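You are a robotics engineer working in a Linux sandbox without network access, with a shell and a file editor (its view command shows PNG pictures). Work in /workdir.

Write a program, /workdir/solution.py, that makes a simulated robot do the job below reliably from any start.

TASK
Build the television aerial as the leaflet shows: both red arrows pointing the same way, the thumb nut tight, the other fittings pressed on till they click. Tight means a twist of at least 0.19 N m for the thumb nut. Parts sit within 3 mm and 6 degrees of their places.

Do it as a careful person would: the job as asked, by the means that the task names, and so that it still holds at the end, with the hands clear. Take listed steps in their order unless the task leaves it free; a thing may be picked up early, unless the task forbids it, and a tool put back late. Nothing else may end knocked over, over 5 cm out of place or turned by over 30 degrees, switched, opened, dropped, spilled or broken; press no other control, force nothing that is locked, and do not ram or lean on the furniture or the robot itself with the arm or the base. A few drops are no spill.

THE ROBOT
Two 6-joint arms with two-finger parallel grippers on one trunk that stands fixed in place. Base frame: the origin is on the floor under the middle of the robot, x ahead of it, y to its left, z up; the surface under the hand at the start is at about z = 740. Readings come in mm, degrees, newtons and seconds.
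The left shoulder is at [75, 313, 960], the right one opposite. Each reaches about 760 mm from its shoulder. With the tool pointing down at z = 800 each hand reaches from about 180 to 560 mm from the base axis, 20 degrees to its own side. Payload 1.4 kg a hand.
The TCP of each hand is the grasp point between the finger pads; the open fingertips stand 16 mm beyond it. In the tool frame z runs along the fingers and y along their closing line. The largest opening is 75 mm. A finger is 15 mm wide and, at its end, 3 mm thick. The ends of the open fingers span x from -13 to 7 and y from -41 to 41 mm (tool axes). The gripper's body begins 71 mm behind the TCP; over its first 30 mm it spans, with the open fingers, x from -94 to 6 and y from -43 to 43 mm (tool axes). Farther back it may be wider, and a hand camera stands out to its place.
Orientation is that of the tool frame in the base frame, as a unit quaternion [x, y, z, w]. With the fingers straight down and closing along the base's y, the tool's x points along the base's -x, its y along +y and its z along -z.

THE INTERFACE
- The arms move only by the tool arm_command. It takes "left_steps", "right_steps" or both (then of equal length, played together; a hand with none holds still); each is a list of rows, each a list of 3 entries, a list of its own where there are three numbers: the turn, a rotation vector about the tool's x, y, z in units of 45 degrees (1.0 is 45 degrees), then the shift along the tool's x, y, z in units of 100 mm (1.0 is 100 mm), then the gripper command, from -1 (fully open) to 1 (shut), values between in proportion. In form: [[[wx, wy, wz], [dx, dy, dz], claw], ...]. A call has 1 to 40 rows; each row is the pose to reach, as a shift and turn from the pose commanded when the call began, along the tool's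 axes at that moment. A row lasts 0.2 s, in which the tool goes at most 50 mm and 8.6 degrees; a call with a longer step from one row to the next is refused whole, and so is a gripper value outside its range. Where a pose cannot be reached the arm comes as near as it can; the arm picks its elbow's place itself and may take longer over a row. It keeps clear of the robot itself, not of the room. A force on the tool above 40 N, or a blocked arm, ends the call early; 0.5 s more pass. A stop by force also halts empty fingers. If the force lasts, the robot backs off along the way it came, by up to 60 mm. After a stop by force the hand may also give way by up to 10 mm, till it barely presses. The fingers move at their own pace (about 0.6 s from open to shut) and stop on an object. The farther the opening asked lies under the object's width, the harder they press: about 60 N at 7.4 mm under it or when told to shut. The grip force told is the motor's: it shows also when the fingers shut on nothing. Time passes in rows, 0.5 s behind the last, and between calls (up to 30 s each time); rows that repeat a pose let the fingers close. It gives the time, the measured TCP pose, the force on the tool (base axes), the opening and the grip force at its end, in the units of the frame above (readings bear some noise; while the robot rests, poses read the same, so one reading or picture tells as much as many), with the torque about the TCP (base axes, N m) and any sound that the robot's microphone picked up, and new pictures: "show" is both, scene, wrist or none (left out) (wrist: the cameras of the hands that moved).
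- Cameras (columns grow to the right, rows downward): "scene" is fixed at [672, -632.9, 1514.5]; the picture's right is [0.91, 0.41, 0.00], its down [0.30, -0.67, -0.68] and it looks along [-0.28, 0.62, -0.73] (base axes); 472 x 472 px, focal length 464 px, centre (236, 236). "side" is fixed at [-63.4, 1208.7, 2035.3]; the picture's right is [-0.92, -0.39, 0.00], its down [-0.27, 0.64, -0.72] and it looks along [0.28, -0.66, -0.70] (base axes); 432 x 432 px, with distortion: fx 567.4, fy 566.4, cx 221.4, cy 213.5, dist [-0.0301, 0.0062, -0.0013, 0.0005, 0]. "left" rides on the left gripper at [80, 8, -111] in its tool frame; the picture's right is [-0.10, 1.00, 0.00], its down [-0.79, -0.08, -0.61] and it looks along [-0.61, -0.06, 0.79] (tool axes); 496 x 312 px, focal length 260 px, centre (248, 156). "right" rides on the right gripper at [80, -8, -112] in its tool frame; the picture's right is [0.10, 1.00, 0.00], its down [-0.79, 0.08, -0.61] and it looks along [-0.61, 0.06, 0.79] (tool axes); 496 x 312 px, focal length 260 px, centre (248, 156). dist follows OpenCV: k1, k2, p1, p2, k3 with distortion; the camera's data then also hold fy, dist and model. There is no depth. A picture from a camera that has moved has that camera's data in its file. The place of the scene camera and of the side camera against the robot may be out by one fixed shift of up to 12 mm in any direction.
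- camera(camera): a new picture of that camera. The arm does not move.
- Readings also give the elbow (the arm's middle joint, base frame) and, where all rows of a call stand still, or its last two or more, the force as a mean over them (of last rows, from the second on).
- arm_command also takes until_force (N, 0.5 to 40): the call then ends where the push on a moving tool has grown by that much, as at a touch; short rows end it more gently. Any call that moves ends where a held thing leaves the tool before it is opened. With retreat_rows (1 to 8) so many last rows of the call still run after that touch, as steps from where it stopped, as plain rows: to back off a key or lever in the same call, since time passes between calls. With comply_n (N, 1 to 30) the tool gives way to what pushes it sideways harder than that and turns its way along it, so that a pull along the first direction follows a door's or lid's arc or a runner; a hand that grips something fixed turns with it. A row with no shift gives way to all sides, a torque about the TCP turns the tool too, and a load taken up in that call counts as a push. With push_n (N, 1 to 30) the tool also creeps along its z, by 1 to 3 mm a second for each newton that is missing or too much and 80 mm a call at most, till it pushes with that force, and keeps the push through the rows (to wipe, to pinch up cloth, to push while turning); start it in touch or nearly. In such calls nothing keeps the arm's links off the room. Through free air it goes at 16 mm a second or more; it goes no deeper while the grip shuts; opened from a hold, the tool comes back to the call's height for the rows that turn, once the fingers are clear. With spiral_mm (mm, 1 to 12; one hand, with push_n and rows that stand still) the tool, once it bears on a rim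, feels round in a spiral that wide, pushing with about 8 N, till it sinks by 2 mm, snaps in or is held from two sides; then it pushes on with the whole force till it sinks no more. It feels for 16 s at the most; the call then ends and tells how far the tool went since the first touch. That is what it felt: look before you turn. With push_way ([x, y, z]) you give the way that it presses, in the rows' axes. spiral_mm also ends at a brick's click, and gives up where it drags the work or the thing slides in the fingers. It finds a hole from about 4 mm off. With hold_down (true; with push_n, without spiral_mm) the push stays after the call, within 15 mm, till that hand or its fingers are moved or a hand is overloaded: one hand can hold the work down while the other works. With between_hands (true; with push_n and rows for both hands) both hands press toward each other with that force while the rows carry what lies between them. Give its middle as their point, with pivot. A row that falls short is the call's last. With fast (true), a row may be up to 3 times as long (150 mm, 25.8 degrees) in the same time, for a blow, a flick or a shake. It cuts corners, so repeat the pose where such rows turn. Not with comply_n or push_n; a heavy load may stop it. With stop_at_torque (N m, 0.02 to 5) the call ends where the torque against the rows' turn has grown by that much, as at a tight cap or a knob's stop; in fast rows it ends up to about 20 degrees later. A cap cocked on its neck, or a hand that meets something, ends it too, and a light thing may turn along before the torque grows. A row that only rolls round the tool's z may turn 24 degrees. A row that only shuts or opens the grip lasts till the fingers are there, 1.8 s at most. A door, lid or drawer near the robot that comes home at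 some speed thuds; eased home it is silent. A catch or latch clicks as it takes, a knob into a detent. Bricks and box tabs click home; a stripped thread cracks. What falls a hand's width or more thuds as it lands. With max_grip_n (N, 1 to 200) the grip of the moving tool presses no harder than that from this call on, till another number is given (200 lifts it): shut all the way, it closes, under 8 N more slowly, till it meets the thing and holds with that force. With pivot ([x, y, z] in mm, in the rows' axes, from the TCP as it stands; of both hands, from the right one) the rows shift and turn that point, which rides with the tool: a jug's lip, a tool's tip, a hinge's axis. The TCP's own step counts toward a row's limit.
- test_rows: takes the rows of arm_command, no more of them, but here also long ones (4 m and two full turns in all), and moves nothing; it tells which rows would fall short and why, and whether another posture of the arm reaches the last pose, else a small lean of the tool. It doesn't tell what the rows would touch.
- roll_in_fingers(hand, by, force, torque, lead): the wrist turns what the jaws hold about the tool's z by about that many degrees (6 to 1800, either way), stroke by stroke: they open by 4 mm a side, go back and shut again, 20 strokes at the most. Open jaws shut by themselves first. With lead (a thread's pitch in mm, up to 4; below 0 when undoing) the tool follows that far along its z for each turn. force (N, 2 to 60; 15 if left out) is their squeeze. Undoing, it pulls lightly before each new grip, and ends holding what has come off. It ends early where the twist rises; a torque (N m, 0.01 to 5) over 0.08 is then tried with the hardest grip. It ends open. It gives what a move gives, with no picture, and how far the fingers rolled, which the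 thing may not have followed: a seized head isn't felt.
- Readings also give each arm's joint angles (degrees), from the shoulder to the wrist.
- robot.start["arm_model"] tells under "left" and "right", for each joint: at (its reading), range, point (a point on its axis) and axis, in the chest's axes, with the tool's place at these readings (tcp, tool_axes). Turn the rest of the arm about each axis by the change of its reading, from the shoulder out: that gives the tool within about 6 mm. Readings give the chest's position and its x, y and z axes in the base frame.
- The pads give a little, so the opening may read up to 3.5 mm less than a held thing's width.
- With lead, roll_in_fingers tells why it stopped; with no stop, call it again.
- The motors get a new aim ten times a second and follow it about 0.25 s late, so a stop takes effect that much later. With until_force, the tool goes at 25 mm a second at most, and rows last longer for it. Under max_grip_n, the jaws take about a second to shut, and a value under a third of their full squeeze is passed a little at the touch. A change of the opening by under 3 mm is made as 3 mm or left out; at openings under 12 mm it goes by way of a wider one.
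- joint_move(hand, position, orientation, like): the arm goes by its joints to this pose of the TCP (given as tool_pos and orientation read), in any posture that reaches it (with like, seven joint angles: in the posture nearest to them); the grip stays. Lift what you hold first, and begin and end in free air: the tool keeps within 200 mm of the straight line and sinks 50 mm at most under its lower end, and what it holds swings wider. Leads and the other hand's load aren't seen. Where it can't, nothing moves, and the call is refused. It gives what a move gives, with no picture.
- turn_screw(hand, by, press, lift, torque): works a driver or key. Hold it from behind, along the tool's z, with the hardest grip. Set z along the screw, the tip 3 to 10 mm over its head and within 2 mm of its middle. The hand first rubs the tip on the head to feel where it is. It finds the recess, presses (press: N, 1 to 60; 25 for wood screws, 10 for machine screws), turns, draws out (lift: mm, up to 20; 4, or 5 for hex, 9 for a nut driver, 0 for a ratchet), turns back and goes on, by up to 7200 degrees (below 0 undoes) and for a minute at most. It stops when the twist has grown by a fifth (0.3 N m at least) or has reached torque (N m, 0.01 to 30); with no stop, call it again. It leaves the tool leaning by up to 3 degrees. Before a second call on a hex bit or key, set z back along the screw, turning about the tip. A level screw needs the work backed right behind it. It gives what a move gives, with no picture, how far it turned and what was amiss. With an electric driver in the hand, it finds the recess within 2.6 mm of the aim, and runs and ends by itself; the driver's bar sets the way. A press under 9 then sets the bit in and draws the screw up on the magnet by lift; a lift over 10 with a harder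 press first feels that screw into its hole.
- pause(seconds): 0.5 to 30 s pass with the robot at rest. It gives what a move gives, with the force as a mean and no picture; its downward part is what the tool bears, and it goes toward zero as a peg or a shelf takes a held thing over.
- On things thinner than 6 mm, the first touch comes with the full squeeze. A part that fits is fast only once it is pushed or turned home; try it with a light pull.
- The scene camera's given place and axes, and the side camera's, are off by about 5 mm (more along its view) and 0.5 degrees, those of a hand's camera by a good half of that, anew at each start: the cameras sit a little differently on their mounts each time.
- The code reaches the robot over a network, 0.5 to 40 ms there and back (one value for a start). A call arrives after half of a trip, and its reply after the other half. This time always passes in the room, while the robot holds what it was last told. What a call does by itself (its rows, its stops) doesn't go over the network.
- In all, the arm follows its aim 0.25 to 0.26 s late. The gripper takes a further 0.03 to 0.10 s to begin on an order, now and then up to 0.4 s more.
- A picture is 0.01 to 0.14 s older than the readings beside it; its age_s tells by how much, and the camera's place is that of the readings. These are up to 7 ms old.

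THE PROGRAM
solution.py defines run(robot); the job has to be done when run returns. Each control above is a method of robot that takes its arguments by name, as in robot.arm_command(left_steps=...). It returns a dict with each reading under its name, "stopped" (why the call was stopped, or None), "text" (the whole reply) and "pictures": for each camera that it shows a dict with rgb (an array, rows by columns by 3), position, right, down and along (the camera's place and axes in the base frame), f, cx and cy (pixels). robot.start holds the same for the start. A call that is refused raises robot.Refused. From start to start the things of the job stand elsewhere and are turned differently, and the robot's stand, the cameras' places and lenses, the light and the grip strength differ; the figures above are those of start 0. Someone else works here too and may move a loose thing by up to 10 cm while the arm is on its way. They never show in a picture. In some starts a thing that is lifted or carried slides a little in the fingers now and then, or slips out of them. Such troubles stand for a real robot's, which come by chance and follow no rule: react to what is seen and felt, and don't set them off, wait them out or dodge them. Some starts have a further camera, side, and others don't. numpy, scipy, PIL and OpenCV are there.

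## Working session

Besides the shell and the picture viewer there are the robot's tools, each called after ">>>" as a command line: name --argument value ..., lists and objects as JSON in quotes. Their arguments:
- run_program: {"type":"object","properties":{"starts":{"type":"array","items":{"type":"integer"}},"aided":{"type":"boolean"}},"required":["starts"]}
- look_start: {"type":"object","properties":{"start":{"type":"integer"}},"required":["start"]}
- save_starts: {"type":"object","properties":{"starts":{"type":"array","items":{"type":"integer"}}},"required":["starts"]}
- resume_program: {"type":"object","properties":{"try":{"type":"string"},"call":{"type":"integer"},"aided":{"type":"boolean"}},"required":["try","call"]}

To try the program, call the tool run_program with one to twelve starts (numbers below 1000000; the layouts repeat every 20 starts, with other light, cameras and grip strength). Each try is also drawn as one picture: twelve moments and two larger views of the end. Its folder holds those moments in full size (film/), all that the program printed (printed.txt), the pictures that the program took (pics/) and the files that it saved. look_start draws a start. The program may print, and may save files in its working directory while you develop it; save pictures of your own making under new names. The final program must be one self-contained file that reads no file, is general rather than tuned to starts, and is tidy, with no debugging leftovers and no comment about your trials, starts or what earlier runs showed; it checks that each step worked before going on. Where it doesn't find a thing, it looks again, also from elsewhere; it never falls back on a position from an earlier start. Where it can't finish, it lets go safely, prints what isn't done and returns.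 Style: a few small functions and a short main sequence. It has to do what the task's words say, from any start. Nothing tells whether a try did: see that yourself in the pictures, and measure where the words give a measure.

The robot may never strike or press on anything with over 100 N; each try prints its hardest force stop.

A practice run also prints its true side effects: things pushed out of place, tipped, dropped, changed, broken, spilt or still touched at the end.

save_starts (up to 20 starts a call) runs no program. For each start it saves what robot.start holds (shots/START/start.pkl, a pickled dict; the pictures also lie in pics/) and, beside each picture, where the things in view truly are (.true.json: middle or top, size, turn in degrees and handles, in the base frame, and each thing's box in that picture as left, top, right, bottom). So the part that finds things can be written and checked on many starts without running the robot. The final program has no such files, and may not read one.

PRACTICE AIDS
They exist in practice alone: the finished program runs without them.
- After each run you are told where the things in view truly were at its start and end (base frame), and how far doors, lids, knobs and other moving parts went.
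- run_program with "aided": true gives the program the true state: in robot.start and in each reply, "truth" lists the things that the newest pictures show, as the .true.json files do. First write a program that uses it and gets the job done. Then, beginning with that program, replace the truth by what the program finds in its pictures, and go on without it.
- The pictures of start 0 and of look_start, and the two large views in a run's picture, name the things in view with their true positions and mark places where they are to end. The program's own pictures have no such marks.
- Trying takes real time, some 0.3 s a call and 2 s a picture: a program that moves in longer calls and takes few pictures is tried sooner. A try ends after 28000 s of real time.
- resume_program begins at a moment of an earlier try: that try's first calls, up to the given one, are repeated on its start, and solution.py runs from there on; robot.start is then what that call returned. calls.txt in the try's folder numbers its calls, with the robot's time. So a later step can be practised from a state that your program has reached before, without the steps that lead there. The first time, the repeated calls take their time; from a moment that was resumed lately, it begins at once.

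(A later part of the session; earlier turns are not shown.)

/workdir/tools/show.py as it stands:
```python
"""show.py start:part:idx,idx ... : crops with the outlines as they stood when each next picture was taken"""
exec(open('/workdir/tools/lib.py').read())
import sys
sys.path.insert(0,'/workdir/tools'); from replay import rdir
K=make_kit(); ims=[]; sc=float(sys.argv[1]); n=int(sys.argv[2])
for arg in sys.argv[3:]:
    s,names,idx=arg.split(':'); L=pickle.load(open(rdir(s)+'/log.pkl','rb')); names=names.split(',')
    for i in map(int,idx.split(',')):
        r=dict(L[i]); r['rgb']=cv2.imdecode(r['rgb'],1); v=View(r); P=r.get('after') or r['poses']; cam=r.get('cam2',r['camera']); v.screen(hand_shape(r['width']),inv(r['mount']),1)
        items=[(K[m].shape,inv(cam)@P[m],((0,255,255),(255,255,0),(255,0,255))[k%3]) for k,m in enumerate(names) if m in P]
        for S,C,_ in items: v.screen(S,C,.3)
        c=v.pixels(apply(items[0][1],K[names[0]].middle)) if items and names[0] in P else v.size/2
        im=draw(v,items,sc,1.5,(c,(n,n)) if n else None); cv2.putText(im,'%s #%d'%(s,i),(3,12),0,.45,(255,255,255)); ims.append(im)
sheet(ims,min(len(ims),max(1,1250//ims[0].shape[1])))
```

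View /workdir/v/a.png

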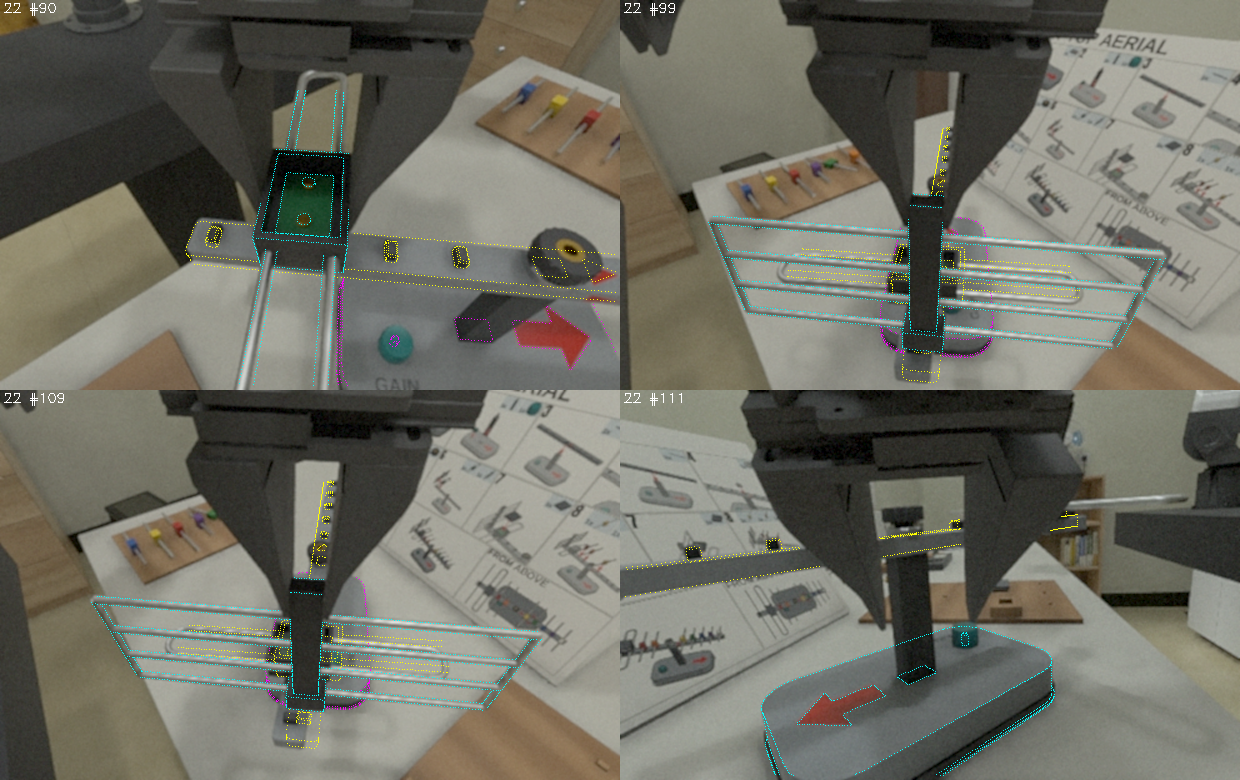

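```bash
cd /workdir && for s in 24 25; do ./lg $s | awk '/plan lid/{f=1} /SAVED lid/{f=0} f' | grep -v "see #\|hold\|above" | cut -c1-150; done; ./lg 23 | awk '$1>700 && $1<832' | grep "wiped" | cut -c1-100 | head -5; python tools/show.py 3 130 25:lid,dipole:$(./lg 25 | awk '/plan lid/{f=1} /SAVED lid/{f=0} f' | grep -o '#[0-9]*' | tr -d '#' | tail -4 | paste -sd,)
```

```text
 897.1 plan lid right final 47.8 [63.8, 63.8] [24. 19. 141. 3. 9. 27.] [42. 20. 99. 43. -8. -21.] cpu0.1
 908.2 load #104 foot0.66 lid0.69 [-0.69 0.14 0.71 0.96 0.43 -0.11] 47.0
 914.5 load #105 foot0.67 boom0.79 dipo0.60 lid0.70 [-0.84 0.15 0.69 1.08 0.24 -0.13] 47.0 (array([-1.3, 0.9, -0.3]),)
 916.1 load #106 foot0.73 boom0.81 dipo0.52 lid0.55 [-1.05 0.12 0.62 0.99 0.16 -0.17] 47.0 (array([-1.6, 0.4, 0.3]),)
 926.6 ! right None ['heard: snap'] False [0. -0.2 14.7] 47.0
 928.0 pressed True [1.01 0.51 2.75 0.15 0.76 0.17]
 928.0 entered [1.01 0.51 2.75 0.15 0.76 0.17] [-0.3 -1.5 0.6]
 930.9 confirm True #107 foot0.74 boom0.82 dipo0.44 lid0.86 [0.12 -0.14 1.78 -0.1 0.36 0.18]
 930.9 SITS lid(338 -30 895 y65 t1) T(335 -30 897 y-115 t0 z890) [0.12 -0.14 1.78 -0.1 0.36 0.18]
 733.5 plan lid right final 47.8 [63.8, 63.8] [-5. 21. 133. 16. 0. 4.] [38. 27. 87. 58. -6. -28.] cpu0.0
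 745.8 load #89 lid0.76 [0.03 -0.05 -0.29 -0.24 0.08 -0.06] 46.8
 752.2 load #90 foot0.73 boom0.83 dipo0.53 lid0.79 [-0.01 -0.11 -0.33 -0.43 0.59 -0.25] 46.8 (array([1.3, -0.7, -0.3]),)
 753.8 load #91 foot0.73 boom0.83 dipo0.52 lid0.74 [0.03 -0.09 -0.31 -0.46 1.04 -0.18] 46.8 (array([1. , -0.8, 0.7]),)
 762.2 ! right None ['heard: snap'] False [0.6 0.4 10.8] 46.8
 763.5 pressed True [0.2 0.58 1.42 -0.03 -0.1 0.04]
 763.5 entered [0.2 0.58 1.42 -0.03 -0.1 0.04] [-1.3 0.2 -1.1]
 766.3 confirm True #92 foot0.77 boom0.81 dipo0.54 lid0.85 [0.1 0.04 0.83 -0.24 0.18 0.02]
 766.3 SITS lid(354 -67 895 y66 t1) T(355 -66 897 y-114 t0 z890) [0.1 0.04 0.83 -0.24 0.18 0.02]
 727.6 wiped [1.58 -0.59 7.62 -0.14 -1.27 -0.37] [-0.3 -0.3 4.3]
 741.7 wiped [-0.84 0.1 5.31 0.15 -0.17 -0.23] [1.3 0.3 3.2]
 751.5 wiped [-1.26 -0.57 5.45 -0.02 0.05 0.01] [0.8 0.9 3.6]
 765.0 wiped [1.29 -0.4 7.26 -0.52 -0.93 0.1 ] [-0.7 0. 4.9]
 776.7 wiped [-1.23 -0.53 4.89 0.06 -0.22 0.02] [1.5 -0.4 4.9]
```

View /workdir/v/a.png

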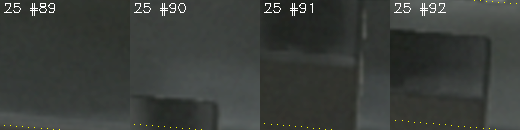

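```bash
cd /workdir && ./lg 24 | grep -v "see #\|SAVED\|twist\|above\|load #\|hold [0-9]\|pressed\|entered\|confirm True\|heard\|torque grew" | awk '$1>230' | cut -c1-175 | sed 's/np.float64//; s/array//'
```

```text
== /workdir/runs/036_start24
 232.1 wiped [-0.75 1.54 7.27 0.24 0.2 -0. ] [-2.4 -1.9 0.2]
 260.6 wiped [2. 1.33 7.58 0.02 -0.59 0. ] [2.7 1.7 0.9]
 281.5 wiped [3.4 1.78 7.31 0.26 -0.68 0. ] [1.2 0.3 0.5]
 308.7 wiped [0.56 -1.06 6.77 0.23 -0.24 0. ] [-1.8 -1.6 1.6]
 322.5 SITS knob(376 25 777 y65 t1) T(377 25 776 y-26 t0 z768) [0.22 0.09 0.7 -0.06 0.13 0. ]
 330.1 examine True boom(222 110 749 y-90 t0) T(222 107 749 y-89 t0 z740) #39 q0.65 lead2.45 odds0.0 n1
 330.1 plan boom left final 22 [38, 38] [-56. 19. 142. 11. 5. 34.] [-34. 28. 94. 61. -10. -99.] cpu0.1
 340.9 ! left None [] True [0.7 0.2 -0.6] 38.1
 375.4 SITS boom(392 88 866 y65 t1) T(390 90 868 y66 t0 z858) [-0.03 -0.26 0.21 0.54 0.11 -0.18]
 391.4 examine True washer(222 -180 750 y-1 t0) T(220 -178 750 y90 t0 z748) #50 q0.70 lead9.00 odds0.0 n1
 391.4 plan washer left final 25 [41, 41] [-69. 64. 56. 60. -0. -98.] [-29. 26. 94. 61. -0. -94.] cpu0.1
 433.1 SITS washer(391 85 871 y65 t2) T(388 87 873 y126 t0 z870) [-0.08 0.16 -0.53 0.23 0.06 -0. ]
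 443.2 examine True nut(155 -350 753 y89 t91) T(220 -238 755 y90 t0 z748) #59 q0.82 lead1.57 odds0.0 n3
 443.2 TROUBLE no way was found to move the nut nut(155 -350 753 y89 t91) T(220 -238 755 y90 t0 z748)
 456.3 examine False nut:none T(220 -238 755 y90 t0 z748) #61 None
 467.1 examine True nut(215 -236 755 y0 t0) T(220 -238 755 y90 t0 z748) #63 q0.79 lead1.34 odds1.0 n1
 467.1 plan nut right final 26.3 [42.3, 42.3] [17. 6. 162. 6. -19. -72.] [49. 48. 59. 52. -2. -0.] cpu0.1
 500.2 fast True [-0.84 3.59 2.94 1.08 -0.14 0. ] T(389 87 888 y4 t0 z881)
 804.1 examine True dipole(373 -230 760 y-1 t0) T(375 -228 760 y0 t0 z748) #84 q0.63 lead1.78 odds0.0 n1
 804.1 plan dipole right final 35.6 [51.6, 51.6] [4. 30. 123. 27. -0. 96.] [38. 34. 84. 63. -1. 63.] cpu0.1
 845.1 SITS dipole(337 -30 882 y65 t1) T(335 -29 882 y65 t0 z870) [-0.07 -0.14 0.16 0.02 0.29 0.16]
 848.1 examine True reflector(457 -224 797 y-1 t0) T(454 -228 797 y0 t0 z748) #91 q0.61 lead9.00 odds0.0 n1
 848.1 plan reflector right final 15 [31, 31] [11. 28. 104. 29. 4. 12.] [39. 8. 101. 54. -9. -24.] cpu0.0
 852.5 TROUBLE the reflector isn't where it was reflector(455 -225 797 y-1 t0) T(454 -228 797 y0 t0 z748)
 856.7 examine True reflector(452 -226 797 y-1 t0) T(454 -228 797 y0 t0 z748) #94 q0.64 lead9.00 odds0.0 n1
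 856.7 plan reflector right final 15 [31, 31] [10. 35. 91. 44. 2. 11.] [41. 17. 89. 65. -5. -23.] cpu0.0
 890.4 SITS reflector(317 -76 920 y65 t1) T(315 -75 919 y66 t0 z870) [-0.01 -0. 1.28 0. -0.73 0.4 ]
 897.1 examine True lid(320 -190 754 y176 t0) T(321 -190 754 y177 t0 z748) #101 q0.62 lead1.86 odds0.0 n1
 897.1 plan lid right final 47.8 [63.8, 63.8] [24. 19. 141. 3. 9. 27.] [42. 20. 99. 43. -8. -21.] cpu0.1
 930.9 SITS lid(338 -30 895 y65 t1) T(335 -30 897 y-115 t0 z890) [0.12 -0.14 1.78 -0.1 0.36 0.18]
 950.9 examine True red(316 476 755 y124 t90) T(306 474 755 y6 t90 z748) #110 q0.58 lead1.92 odds5.5 n3
 950.9 plan red left ('stage', ([334., 264., 742.]), (1.0)) 20 [36, 36] [26. 50. 92. 60. -9. 21.] [-37. 26. 140. 22. -51. -100.] cpu0.7
 971.6 TROUBLE the left arm was stopped on its way red(342 259 785 y60 t15) T(335 257 783 y-118 t14 z769)
 984.2 examine True red(385 272 752 y31 t0) T(379 271 752 y-146 t0 z740) #115 q0.60 lead1.19 odds1.8 n1
 984.2 plan red left final 20 [36, 36] [-14. 17. 144. -3. -21. -41.] [-40. 26. 91. 55. 29. 74.] cpu0.1
1009.4 rim [0.13 0.8 5.11] -> [-0.56 0.84 5.69] [0.1 1.5 2.9]
1019.3 wiped [2. 1.72 6.5 0.91 -0.67 0.49] [-1.6 1.5 2.5]
1019.3 rim [2. 1.72 6.5 ] -> [2.04 1.72 6.47] [-1.6 1.5 2.5]
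1032.3 wiped [-0.16 0.37 1.18 0.27 -0. 0.08] [-1. 0.6 0.7]
1044.4 SITS red(357 12 882 y65 t1) T(355 12 882 y66 t0 z870) [-0.01 0.11 0.38 0.03 0.51 0.53]
1048.8 examine True orange(434 414 760 y-4 t0) T(426 413 760 y-2 t0 z748) #124 q0.69 lead1.73 odds1.0 n1
1048.8 plan orange left final 14 [30, 30] [23. 39. 103. 38. -0. -64.] [-41. 40. 71. 69. 0. -15.] cpu0.1
1080.4 rim [0.21 1.21 5.04] -> [0.22 0.76 5.84] [1.1 -1.5 1.5]
1093.2 wiped [0.56 -0.39 0.77 0.19 -0.06 0.25] [-0.9 1.7 -0.7]
1102.6 SITS orange(372 45 881 y64 t1) T(370 45 882 y-115 t0 z870) [-0.18 0.1 -0.5 -0.05 -0.11 -0.14]
1111.3 examine True yellow(272 464 755 y77 t90) T(263 461 755 y174 t90 z748) #133 q0.61 lead1.81 odds2.1 n2
1111.3 plan yellow left ('stage', ([241., 125., 742.]), (1.0)) 20 [36, 36] [53. 8. 156. -2. 28. 55.] [-12. 38. 138. 20. 40. -66.] cpu0.9
1152.5 examine True yellow(243 119 752 y62 t1) T(242 118 752 y62 t0 z740) #140 q0.55 lead2.27 odds5.8 n3
1152.5 plan yellow left final 20 [36, 36] [-39. 16. 142. 22. 0. -101.] [-22. 26. 91. 64. 0. -86.] cpu0.1
1199.2 SITS yellow(412 128 881 y64 t1) T(408 129 882 y65 t0 z870) [-0.11 0.32 -0.48 0.34 -0.01 -0.79]
1212.1 examine True green(382 401 755 y112 t90) T(374 401 755 y-8 t90 z748) #149 q0.58 lead1.21 odds3.7 n3
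1212.1 plan green left ('stage', ([422., 444., 750.]), (1.0)) 20 [36, 36] [10. 56. 80. 66. -8. 17.] [7. 25. 143. -26. -38. -39.] cpu0.3
1239.2 examine True green(420 441 760 y60 t0) T(412 440 760 y-119 t0 z748) #154 q0.69 lead1.16 odds0.2 n1
1239.2 plan green left final 14 [30, 30] [16. 40. 101. 39. -0. 47.] [-24. 36. 77. 67. 0. 2.] cpu0.1
1266.7 rim [0.26 -1.47 4.84] -> [0.3 -0.94 5.82] [1.3 -0.5 1.4]
1276.4 wiped [1.36 -0.49 3.78 -0.17 -0.45 -0.04] [1.4 -1.2 1.7]
1288.4 SITS green(428 159 881 y64 t1) T(423 160 882 y-115 t0 z870) [-0.07 -0.04 -0.49 -0.1 -0.35 -0.28]
1298.5 examine True blue(223 426 760 y-4 t0) T(216 422 760 y-2 t0 z748) #162 q0.67 lead2.05 odds2.0 n2
1298.5 plan blue left final 20 [36, 36] [32. 10. 147. 23. -0. 35.] [-12. 29. 87. 65. -0. -76.] cpu0.1
1307.3 TROUBLE the blue isn't where it was blue(224 427 760 y-4 t0) T(216 422 760 y-2 t0 z748)
1320.9 examine True blue(225 429 760 y-3 t0) T(216 422 760 y-2 t0 z748) #167 q0.61 lead1.62 odds0.5 n3
1320.9 plan blue left final 20 [36, 36] [26. 24. 133. 36. -7. 29.] [-32. 28. 93. 62. -15. 84.] cpu0.1
1359.2 SITS blue(443 191 881 y64 t1) T(437 192 882 y-115 t0 z870) [-0.04 0.09 -0.53 -0.13 -0.25 0.08]
1366.6 examine True purple(351 419 760 y-3 t0) T(342 417 760 y-2 t0 z748) #176 q0.63 lead2.27 odds2.5 n2
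1366.6 plan purple left final 14 [30, 30] [25. 23. 130. 23. -9. -62.] [-13. 28. 89. 54. 2. 12.] cpu0.1
1391.9 rim [-0.21 0.78 5.24] -> [-0.27 0.26 5.94] [0.3 0.1 3.3]
1404.6 wiped [1.84 1.35 6.68 0.66 -0.14 0.08] [-1.4 0.7 2.2]
1404.6 rim [1.84 1.35 6.68] -> [1.85 1.43 6.58] [-1.4 0.7 2.2]
1418.7 wiped [-1.02 1.46 6.47 0.78 0.2 0. ] [0.5 -0.7 2.6]
1418.7 rim [-1.02 1.46 6.47] -> [-1.02 1.49 6.44] [0.5 -0.7 2.6]
1428.5 wiped [0.05 0.47 1.22 0.11 0.05 0.14] [0.9 0. 0.1]
1439.3 SITS purple(459 223 881 y64 t1) T(452 224 882 y-115 t0 z870) [0.22 -0.08 -0.39 -0.33 0.04 0.11]
1454.3 examine True white(509 418 747 y-175 t90) T(500 420 747 y-4 t90 z740) #186 q0.54 lead1.28 odds2.7 n3
1454.3 plan white left ('stage', ([363., 434., 755.]), (0.0)) 20 [36, 36] [16. 39. 105. 13. 8. 19.] [20. 23. 130. 18. -22. -68.] cpu0.5
1484.3 examine True white(363 447 755 y84 t90) T(355 446 755 y91 t90 z748) #192 q0.62 lead1.58 odds4.7 n2
1484.3 plan white left final 20 [36, 36] [47. 62. 80. 70. 27. -35.] [-24. 27. 96. 56. -48. -87.] cpu0.3
1541.8 wiped [-2.59 -3.44 21.23 -1.11 0.81 -0.43] [-1.1 2.3 33.2]
1551.9 ! left stopped in row 8 (left hand): the arm was blocked (hand on something outside); the commanded pose is now the measured one [] False [-0.7 1.7 6.3] 18.9
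1578.9 wiped [-4.4 2.57 18.33 -0.94 2.14 -0.01] [-2.3 1.5 26.4]
1594.2 ! left stopped in row 3 (left hand): the force on the tool passed its limit at 41 N (the readings are from after the stop); the commanded pose is now the measured one [
1595.5 wiped [-8.58 2.81 39.48 3.44 -1.64 -0.82] [-1. 0.1 4.2]
1627.5 ! left stopped in row 24 (left hand): the force on the tool passed its limit at 42 N (the readings are from after the stop); the commanded pose is now the measured one 
1628.8 wiped [-12.14 11.77 24.78 1.9 3.85 -0.4 ] [-0.9 1.3 5.2]
1648.5 wiped [-9.11 12.11 23.91 1.84 3.02 -0.14] [-3.9 -0.2 25.4]
1669.5 ! left stopped in row 11 (left hand): the force on the tool passed its limit at 42 N (the readings are from after the stop); the commanded pose is now the measured one 
1686.0 wiped [3.8 11.94 5.52 4.65 -1.49 -0.93] [-5.4 6.2 -0.2]
1702.3 wiped [2.37 11.57 6.97 3.05 0.19 -0.11] [-5.3 4. 3.5]
1705.2 TROUBLE the boom isn't where it was white(465 261 892 y64 t4) T(455 261 893 y-115 t18 z875)
1711.3 TROUBLE the left arm was stopped on its way white(323 5 980 y22 t56) T(320 6 981 y-150 t39 z962)
1719.6 TROUBLE the left arm was stopped on its way white(411 350 798 y60 t8) T(402 347 799 y-115 t20 z777)
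1724.8 TROUBLE the left arm was stopped on its way white(408 361 800 y60 t8) T(400 358 800 y-115 t21 z778)
1730.0 TROUBLE the left arm was stopped on its way white(410 358 799 y60 t8) T(401 354 799 y-115 t21 z777)
1734.7 TROUBLE the left arm was stopped on its way white(406 358 794 y60 t7) T(397 355 794 y-116 t20 z773)
1738.5 TROUBLE the left arm was stopped on its way white(404 359 793 y60 t7) T(396 356 793 y-115 t20 z772)
1742.4 TROUBLE the left arm was stopped on its way white(403 360 792 y60 t6) T(394 357 792 y-116 t20 z772)
1746.0 TROUBLE the left arm was stopped on its way white(400 362 791 y60 t6) T(392 358 791 y-115 t20 z772)
1749.4 ! left stopped in row 4 (left hand): the held thing left the tool; the commanded pose is now the measured one [] False [0.4 -0.2 2.3] 0.0
1750.7 TROUBLE the white has slipped out of the fingers white(399 361 791 y60 t5) T(420 348 760 y-128 t0 z748)
1759.6 examine True white(427 348 760 y50 t0) T(420 348 760 y-128 t0 z748) #211 q0.62 lead1.52 odds1.7 n1
1759.6 plan white left final 14 [30, 30] [9. 27. 123. 16. 15. 47.] [-7. 21. 99. 41. 6. 17.] cpu0.1
1782.2 rim [0.03 1.75 5.38] -> [0.11 2.36 5.97] [0. 0. 4.5]
1794.7 wiped [1.12 -0.49 1.27 -0.5 -0.19 0.6 ] [1.9 -1.5 0.7]
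1805.4 SITS white(476 254 882 y65 t1) T(470 255 882 y-114 t0 z870) [0.33 -0.03 0.1 -0.21 0.6 1.32]
```

```bash
cd /workdir; wc -l src/*.py; cat mk; ls; ls tools exp
```

```text
   155 src/10_geometry.py
   123 src/20_shapes.py
   203 src/30_parts.py
   183 src/40_view.py
   170 src/50_arm.py
   242 src/60_world.py
   107 src/70_moves.py
   189 src/75_find.py
   108 src/77_search.py
   180 src/80_plan.py
   211 src/82_hands.py
   161 src/84_foot.py
   105 src/86_nut.py
    88 src/89_job.py
    14 src/90_main.py
  2239 total
#!/bin/bash
# mk [exp]: builds solution.py
cd /workdir
if [ -n "$1" ]; then cat src/[1-8]*.py exp/common.py $(for e in "$@"; do echo exp/$e.py; done) > solution.py; else cat src/*.py > solution.py; fi
python -c "import ast;ast.parse(open('solution.py').read())"
exp
lg
mk
par
pics
rp
runs
shots
solution.py
src
start0
tools
v
exp:
common.py
d2.py
data.py
dbg.py
dith.py
e1.py
e2.py
e3.py
e4.py
e5.py
e6.py
e7.py
e8.py
e9.py
fric.py
k.py
r1.py
self.py
t1.py
t2.py
t3.py
x1.py
x2.py

tools:
armfit.py
b.py
base.py
cal.py
calls.py
crop.py
ed.py
ekf.py
fb.py
fing.py
kin.py
lib.py
models.py
mont.py
ortho.py
p.py
q.py
replay.py
shape.py
show.py
st.py
stiff.py
tab.py
tab2.py
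vis.py
```

```bash
cd /workdir; cat src/10_geometry.py src/50_arm.py
```

```text
"""Builds the set-top aerial with two arms, guided by the cameras on the hands.

Lengths are in mm, angles in degrees, poses are 4 x 4 matrices in the base frame.
"""
import itertools

import cv2
import numpy as np

TABLE = 740.0
BOARD = 748.0
X, Y, Z = np.eye(3)


class Trouble(Exception):
    """Something didn't go as it should."""


class Astray(Trouble):
    """A part is no longer where it was thought to be."""

    def __init__(self, part, how="isn't where it was"):
        super().__init__('the %s %s' % (part.name, how))
        self.part = part


# ---------------------------------------------------------------- poses

def frame(R=np.eye(3), p=(0, 0, 0)):
    M = np.eye(4)
    M[:3, :3], M[:3, 3] = R, p
    return M


def shift(*p):
    return frame(p=np.ravel(p))


def turn(axis, degrees=1.0):
    return frame(cv2.Rodrigues(np.radians(degrees) * np.asarray(axis, float))[0])


def inv(M):
    return frame(M[:3, :3].T, -M[:3, :3].T @ M[:3, 3])


def apply(M, points):
    return np.asarray(points, float) @ M[:3, :3].T + M[:3, 3]


def norm(v):
    return np.sqrt((np.asarray(v) ** 2).sum(-1))


def unit(v):
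    return v / (norm(v)[..., None] + 1e-12)


def step(v):
    """The pose made of a shift and a rotation vector in radians."""
    return frame(cv2.Rodrigues(v[3:])[0], v[:3])


def gap(A, B):
    """The step that leads from pose A to pose B, in the axes of A."""
    D = inv(A) @ B
    return np.concatenate([D[:3, 3], cv2.Rodrigues(D[:3, :3])[0][:, 0]])


def apart(A, B):
    """Distance and angle between two poses."""
    g = gap(A, B)
    return norm(g[:3]), np.degrees(norm(g[3:]))


def between(A, B, t):
    return A @ step(gap(A, B) * t)


def adjoint(M):
    """Carries a small step from the frame M into the frame that M is given in."""
    A = np.zeros((6, 6))
    A[:3, :3] = A[3:, 3:] = M[:3, :3]
    A[:3, 3:] = np.cross(M[:3, 3], M[:3, :3].T).T
    return A


def spread(*sigmas, about=np.eye(4)):
    """Covariance of a pose from six deviations, taken in the frame `about`."""
    A = adjoint(about) * np.concatenate([sigmas[:3], np.radians(sigmas[3:])])
    return A @ A.T


def yaw_of(M):
    return np.degrees(np.arctan2(M[1, 0], M[0, 0]))


def aligning(a, b):
    """The least turn that takes direction a to direction b."""
    axis = np.cross(a, b)
    return turn(unit(axis), np.degrees(np.arctan2(norm(axis), np.dot(a, b))))


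def pointing(p, yaw=0, pitch=0, lean=0):
    """A tool at p with its fingers down, then pitched forward and leant sideways."""
    return shift(p) @ turn(Z, yaw) @ turn(Y, 180 - pitch) @ turn(X, lean)


# ---------------------------------------------------------------- arm model

SIDE = {'left': 1, 'right': -1}
LOW = np.array([-148, -88, 33, -88, -88, -118.])
HIGH = np.array([148, 118, 175, 88, 88, 118.])
JOINT_AXES = (2, 1, 1, 1, 0, 2)
LINKS = ((20, 0, 0), (0, 0, 264), (-60, 0, 245), (0, 0, 74), (0, 0, 0))
TCP = shift(44, 0, 166.6)


def shoulder(hand):
    return np.array([60, 300 * SIDE[hand], 960.])


def chain(hand, q):
    """The frames of the six joints, and the tool's."""
    M, frames = np.eye(4), []
    for link, axis, angle in zip((shoulder(hand),) + LINKS, JOINT_AXES, np.radians(q)):
        A, i, j = shift(link), (axis + 1) % 3, (axis + 2) % 3
        A[i, i] = A[j, j] = np.cos(angle)
        A[j, i], A[i, j] = np.sin(angle), -np.sin(angle)
        M = M @ A
        frames.append(M)
    return frames + [M @ TCP]


def forward(hand, q):
    return chain(hand, q)[-1]


def inverse(hand, G):
    """Joint angles for one tool pose or a stack of them; out of reach the elbow is straight."""
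    R = G[..., :3, :3]
    W = G[..., :3, 3] - R @ TCP[:3, 3] - shoulder(hand)
    azimuth = np.arctan2(W[..., 1], W[..., 0])
    c, s = np.cos(azimuth)[..., None], np.sin(azimuth)[..., None]
    out, side = c * R[..., 0, :] + s * R[..., 1, :], c * R[..., 1, :] - s * R[..., 0, :]
    pitch = np.arctan2(out[..., 2], R[..., 2, 2]) % (2 * np.pi)
    a = norm(W[..., :2]) - 20 - 74 * np.sin(pitch)
    b = W[..., 2] - 74 * np.cos(pitch)
    fore = np.hypot(60, 245)
    bend = np.arccos(np.clip((a * a + b * b - 264 ** 2 - fore ** 2) / (2 * 264 * fore), -1, 1))
    upper = np.arctan2(a, b) - np.arctan2(fore * np.sin(bend), 264 + fore * np.cos(bend))
    elbow = bend + np.arctan2(60, 245)
    return np.degrees(np.stack([azimuth, upper, elbow, pitch - upper - elbow,
                                -np.arcsin(np.clip(side[..., 2], -1, 1)),
                                np.arctan2(side[..., 0], side[..., 1])], -1))


# ---------------------------------------------------------------- arms

FRICTION = np.array([.1, .15, .15, .12, .12, .15])
STIFFNESS = np.radians([80, 80, 80, 10, 10, 10])
SAG = np.array([0, .23, .1, .75, 1., 0])


def nominal_mount(hand):
    s = SIDE[hand]
    along = unit(np.array([-.6084, -.0599 * s, .7914]))
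    right = unit(np.cross([-.7875, -.0775 * s, -.6113], along))
    return frame(np.c_[right, np.cross(along, right), along], (80.2, 7.9 * s, -111.5))


class Arm:
    """One arm. Each true joint angle is the read one plus four errors: play, a fixed offset, a sag
    under the hand's weight and a drift over its range. The arm's base may be shifted too."""

    def __init__(self, robot, hand, state):
        self.robot, self.hand, self.state = robot, hand, state
        self.errors = np.array([0 * SAG, 0 * SAG, SAG, 0 * SAG])
        self.origin, self.mount = np.zeros(3), nominal_mount(hand)
        self.lag, self.way, self.travel = np.zeros(6), np.zeros(6), 0.0
        self.read, self.load, self.claw, self.clicked = None, None, -1.0, False
        self.view = self.white = self.held = None
        self.take(robot.start)
        self.command, self.target = forward(hand, self.read), self.q

    def take(self, reply):
        x = np.array(reply[self.hand + '_orientation'], float)
        pose = shift(reply[self.hand + '_tool_pos']) @ turn(unit(x[:3]), 2 * np.degrees(np.arctan2(norm(x[:3]), x[3])))
        q = inverse(self.hand, pose)
        if self.read is not None:
            self.travel += np.abs(q - self.read).max()
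        self.read, self.reply, self.width = q, reply, reply[self.hand + '_width']
        self.force, self.torque = np.array(reply[self.hand + '_ft_force']), np.array(reply[self.hand + '_torque'])
        self.clicked |= any(line.startswith('heard') and ('snap' in line or 'click' in line) for line in reply['text'].splitlines())
        return reply

    def give(self, q, force, point=(0, 0, 0), torque=(0, 0, 0)):
        """How far the joints' aims must lead for the tool to press with a force at a point of its frame."""
        F = self.frames(q)
        moments = np.cross(apply(F[6], point) - F[:6, :3, 3], force) / 1000 + torque
        return (F[range(6), :3, JOINT_AXES] * moments).sum(1) / STIFFNESS

    def rebase(self):
        """Works out the commanded pose from the motors' load, after a call that chose its own end."""
        self.stay(4)
        lead = self.give(self.q, -self.force, torque=-self.torque)
        self.command, self.target, self.lag = forward(self.hand, self.read + lead), self.q, np.zeros(6)

    def causes(self, q):
        """What each of the four errors is multiplied by in a posture."""
        F = np.array(chain(self.hand, q))
        arms, axes = apply(F[5], 90 * Z) - F[:6, :3, 3], F[range(6), :3, JOINT_AXES]
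        levers = (axes[:, 1] * arms[:, 0] - axes[:, 0] * arms[:, 1] - [0, 350, 300, 0, 0, 0]) / 100
        return np.array([np.ones(6), np.ones(6), levers, (q - [0, 15, 100, 50, 0, 0]) / 60])

    def error(self, q):
        return (self.errors * self.causes(q)).sum(0)

    def frames(self, q):
        return shift(self.origin) @ np.array(chain(self.hand, q))

    def solve(self, G):
        return inverse(self.hand, shift(-self.origin) @ G)

    def leeway(self, q):
        """Degrees left before a joint's limit."""
        read = q - self.errors[1]
        return np.minimum(read - LOW, HIGH - read).min(-1)

    def tool_at(self, read):
        return self.frames(read + self.error(read))[6]

    @property
    def q(self):
        return self.read + self.error(self.read)

    @property
    def tool(self):
        return self.tool_at(self.read)

    def call(self, rows, show=None, **options):
        if show:
            options['show'] = 'wrist'
        reply = self.take(self.robot.arm_command(**{self.hand + '_steps': rows}, **options))
        if self.load and self.width < self.held - 4:
            part, self.load = self.load, None
            self.rebase()
            raise Astray(part, 'has slipped out of the fingers')
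        return reply

    def stay(self, rows=1, **options):
        return self.call([[[0, 0, 0], [0, 0, 0], self.claw]] * rows, **options)

    def send(self, aims, **options):
        """Commands tool poses, one a row, or more where a step is too long. False if the arm fell short."""
        poses = [self.command]
        for aim in aims:
            last = poses[-1]
            n = int(max(np.divide(apart(last, aim), (48, 8.3)))) + 1
            poses += [between(last, aim, (k + 1) / n) for k in range(n)]
        for k in range(1, len(poses), 40):
            steps = [gap(self.command, pose) for pose in poses[k:k + 40]]
            self.command = poses[k:k + 40][-1]
            reply = self.call([[(np.degrees(g[3:]) / 45).tolist(), (g[:3] / 100).tolist(), self.claw] for g in steps],
                              **(options if k + 40 >= len(poses) else {}))
            if reply['stopped'] or 'out of reach' in reply['text']:
                self.rebase()
                return False
        return True

    def follow(self, targets, free=True, push=(0, 0, 0), point=(0, 0, 0), **options):
        """Runs through true joint angles, allowing for friction. In free air the arm's lag is measured anew."""
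        aims, last, error = [], self.target, self.error(self.read)
        for q in targets:
            self.way, last = np.where(np.abs(q - last) > .04, np.sign(q - last), self.way), q
            error = self.error(q - error)
            aims.append(forward(self.hand, q - error + self.lag + FRICTION * self.way + self.give(q, push, point)))
        self.target = last
        if not self.send(aims, **options):
            return False
        if free:
            miss = last - self.q
            self.lag = self.lag + np.clip(.6 * miss, -.6, .6)
            return np.abs(miss).max() < 2.5
        return True

    def glide(self, *legs, **options):
        """Moves the tool through straight legs, each a number of rows and the pose that it ends in."""
        poses = [self.frames(self.target)[6]]
        for rows, goal in legs:
            poses += [between(poses[-1], goal, (k + 1) / rows) for k in range(rows)]
        return self.follow(self.solve(np.array(poses[1:])), **options)

    def line(self, goal, pace=12.0, **options):
        """Moves the tool straight to a pose, by at most `pace` mm a row."""
        distance, angle = apart(self.frames(self.target)[6], goal)
        if not (distance < 80 and angle < 45):
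            raise Trouble('the %s hand is far from where it should be' % self.hand)
        return self.glide((int(max(distance / pace, angle / min(6, pace / 2))) + 1, goal), (1, goal), **options)

    def bear(self, force, point=(0, 0, 0), torque=(0, 0, 0), rows=3, **options):
        """Stays where it is and presses with a force at a point; with no force it comes to rest."""
        self.target = self.q
        aim = forward(self.hand, self.read + self.lag + self.give(self.q, force, point, torque))
        return self.send([between(self.command, aim, min(1, (k + 1) / rows)) for k in range(rows + 1)], **options)

    def relax(self, **options):
        return self.bear((0, 0, 0), **options)

    def sweep(self, path, **options):
        """Moves through postures by the joints, easing into each."""
        targets = []
        for a, b in zip(path, path[1:]):
            stations = [forward(self.hand, q) for q in np.linspace(a, b, 7)]
            distance, angle = np.max([apart(A, B) for A, B in zip(stations, stations[1:])], 0) * 6
            n = int(max(distance / 36, angle / 7)) + 1
            targets += [a + (b - a) * t for t in np.r_[np.arange(1, n) / n, 1 - .35 / n, 1]]
        return self.follow(targets + targets[-1:], **options)

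    def set_opening(self, width):
        self.claw = float(np.clip(1 - width / 37.5, -1, 1))

    def open(self, width, **options):
        self.set_opening(width)
        return self.stay(**options)
```

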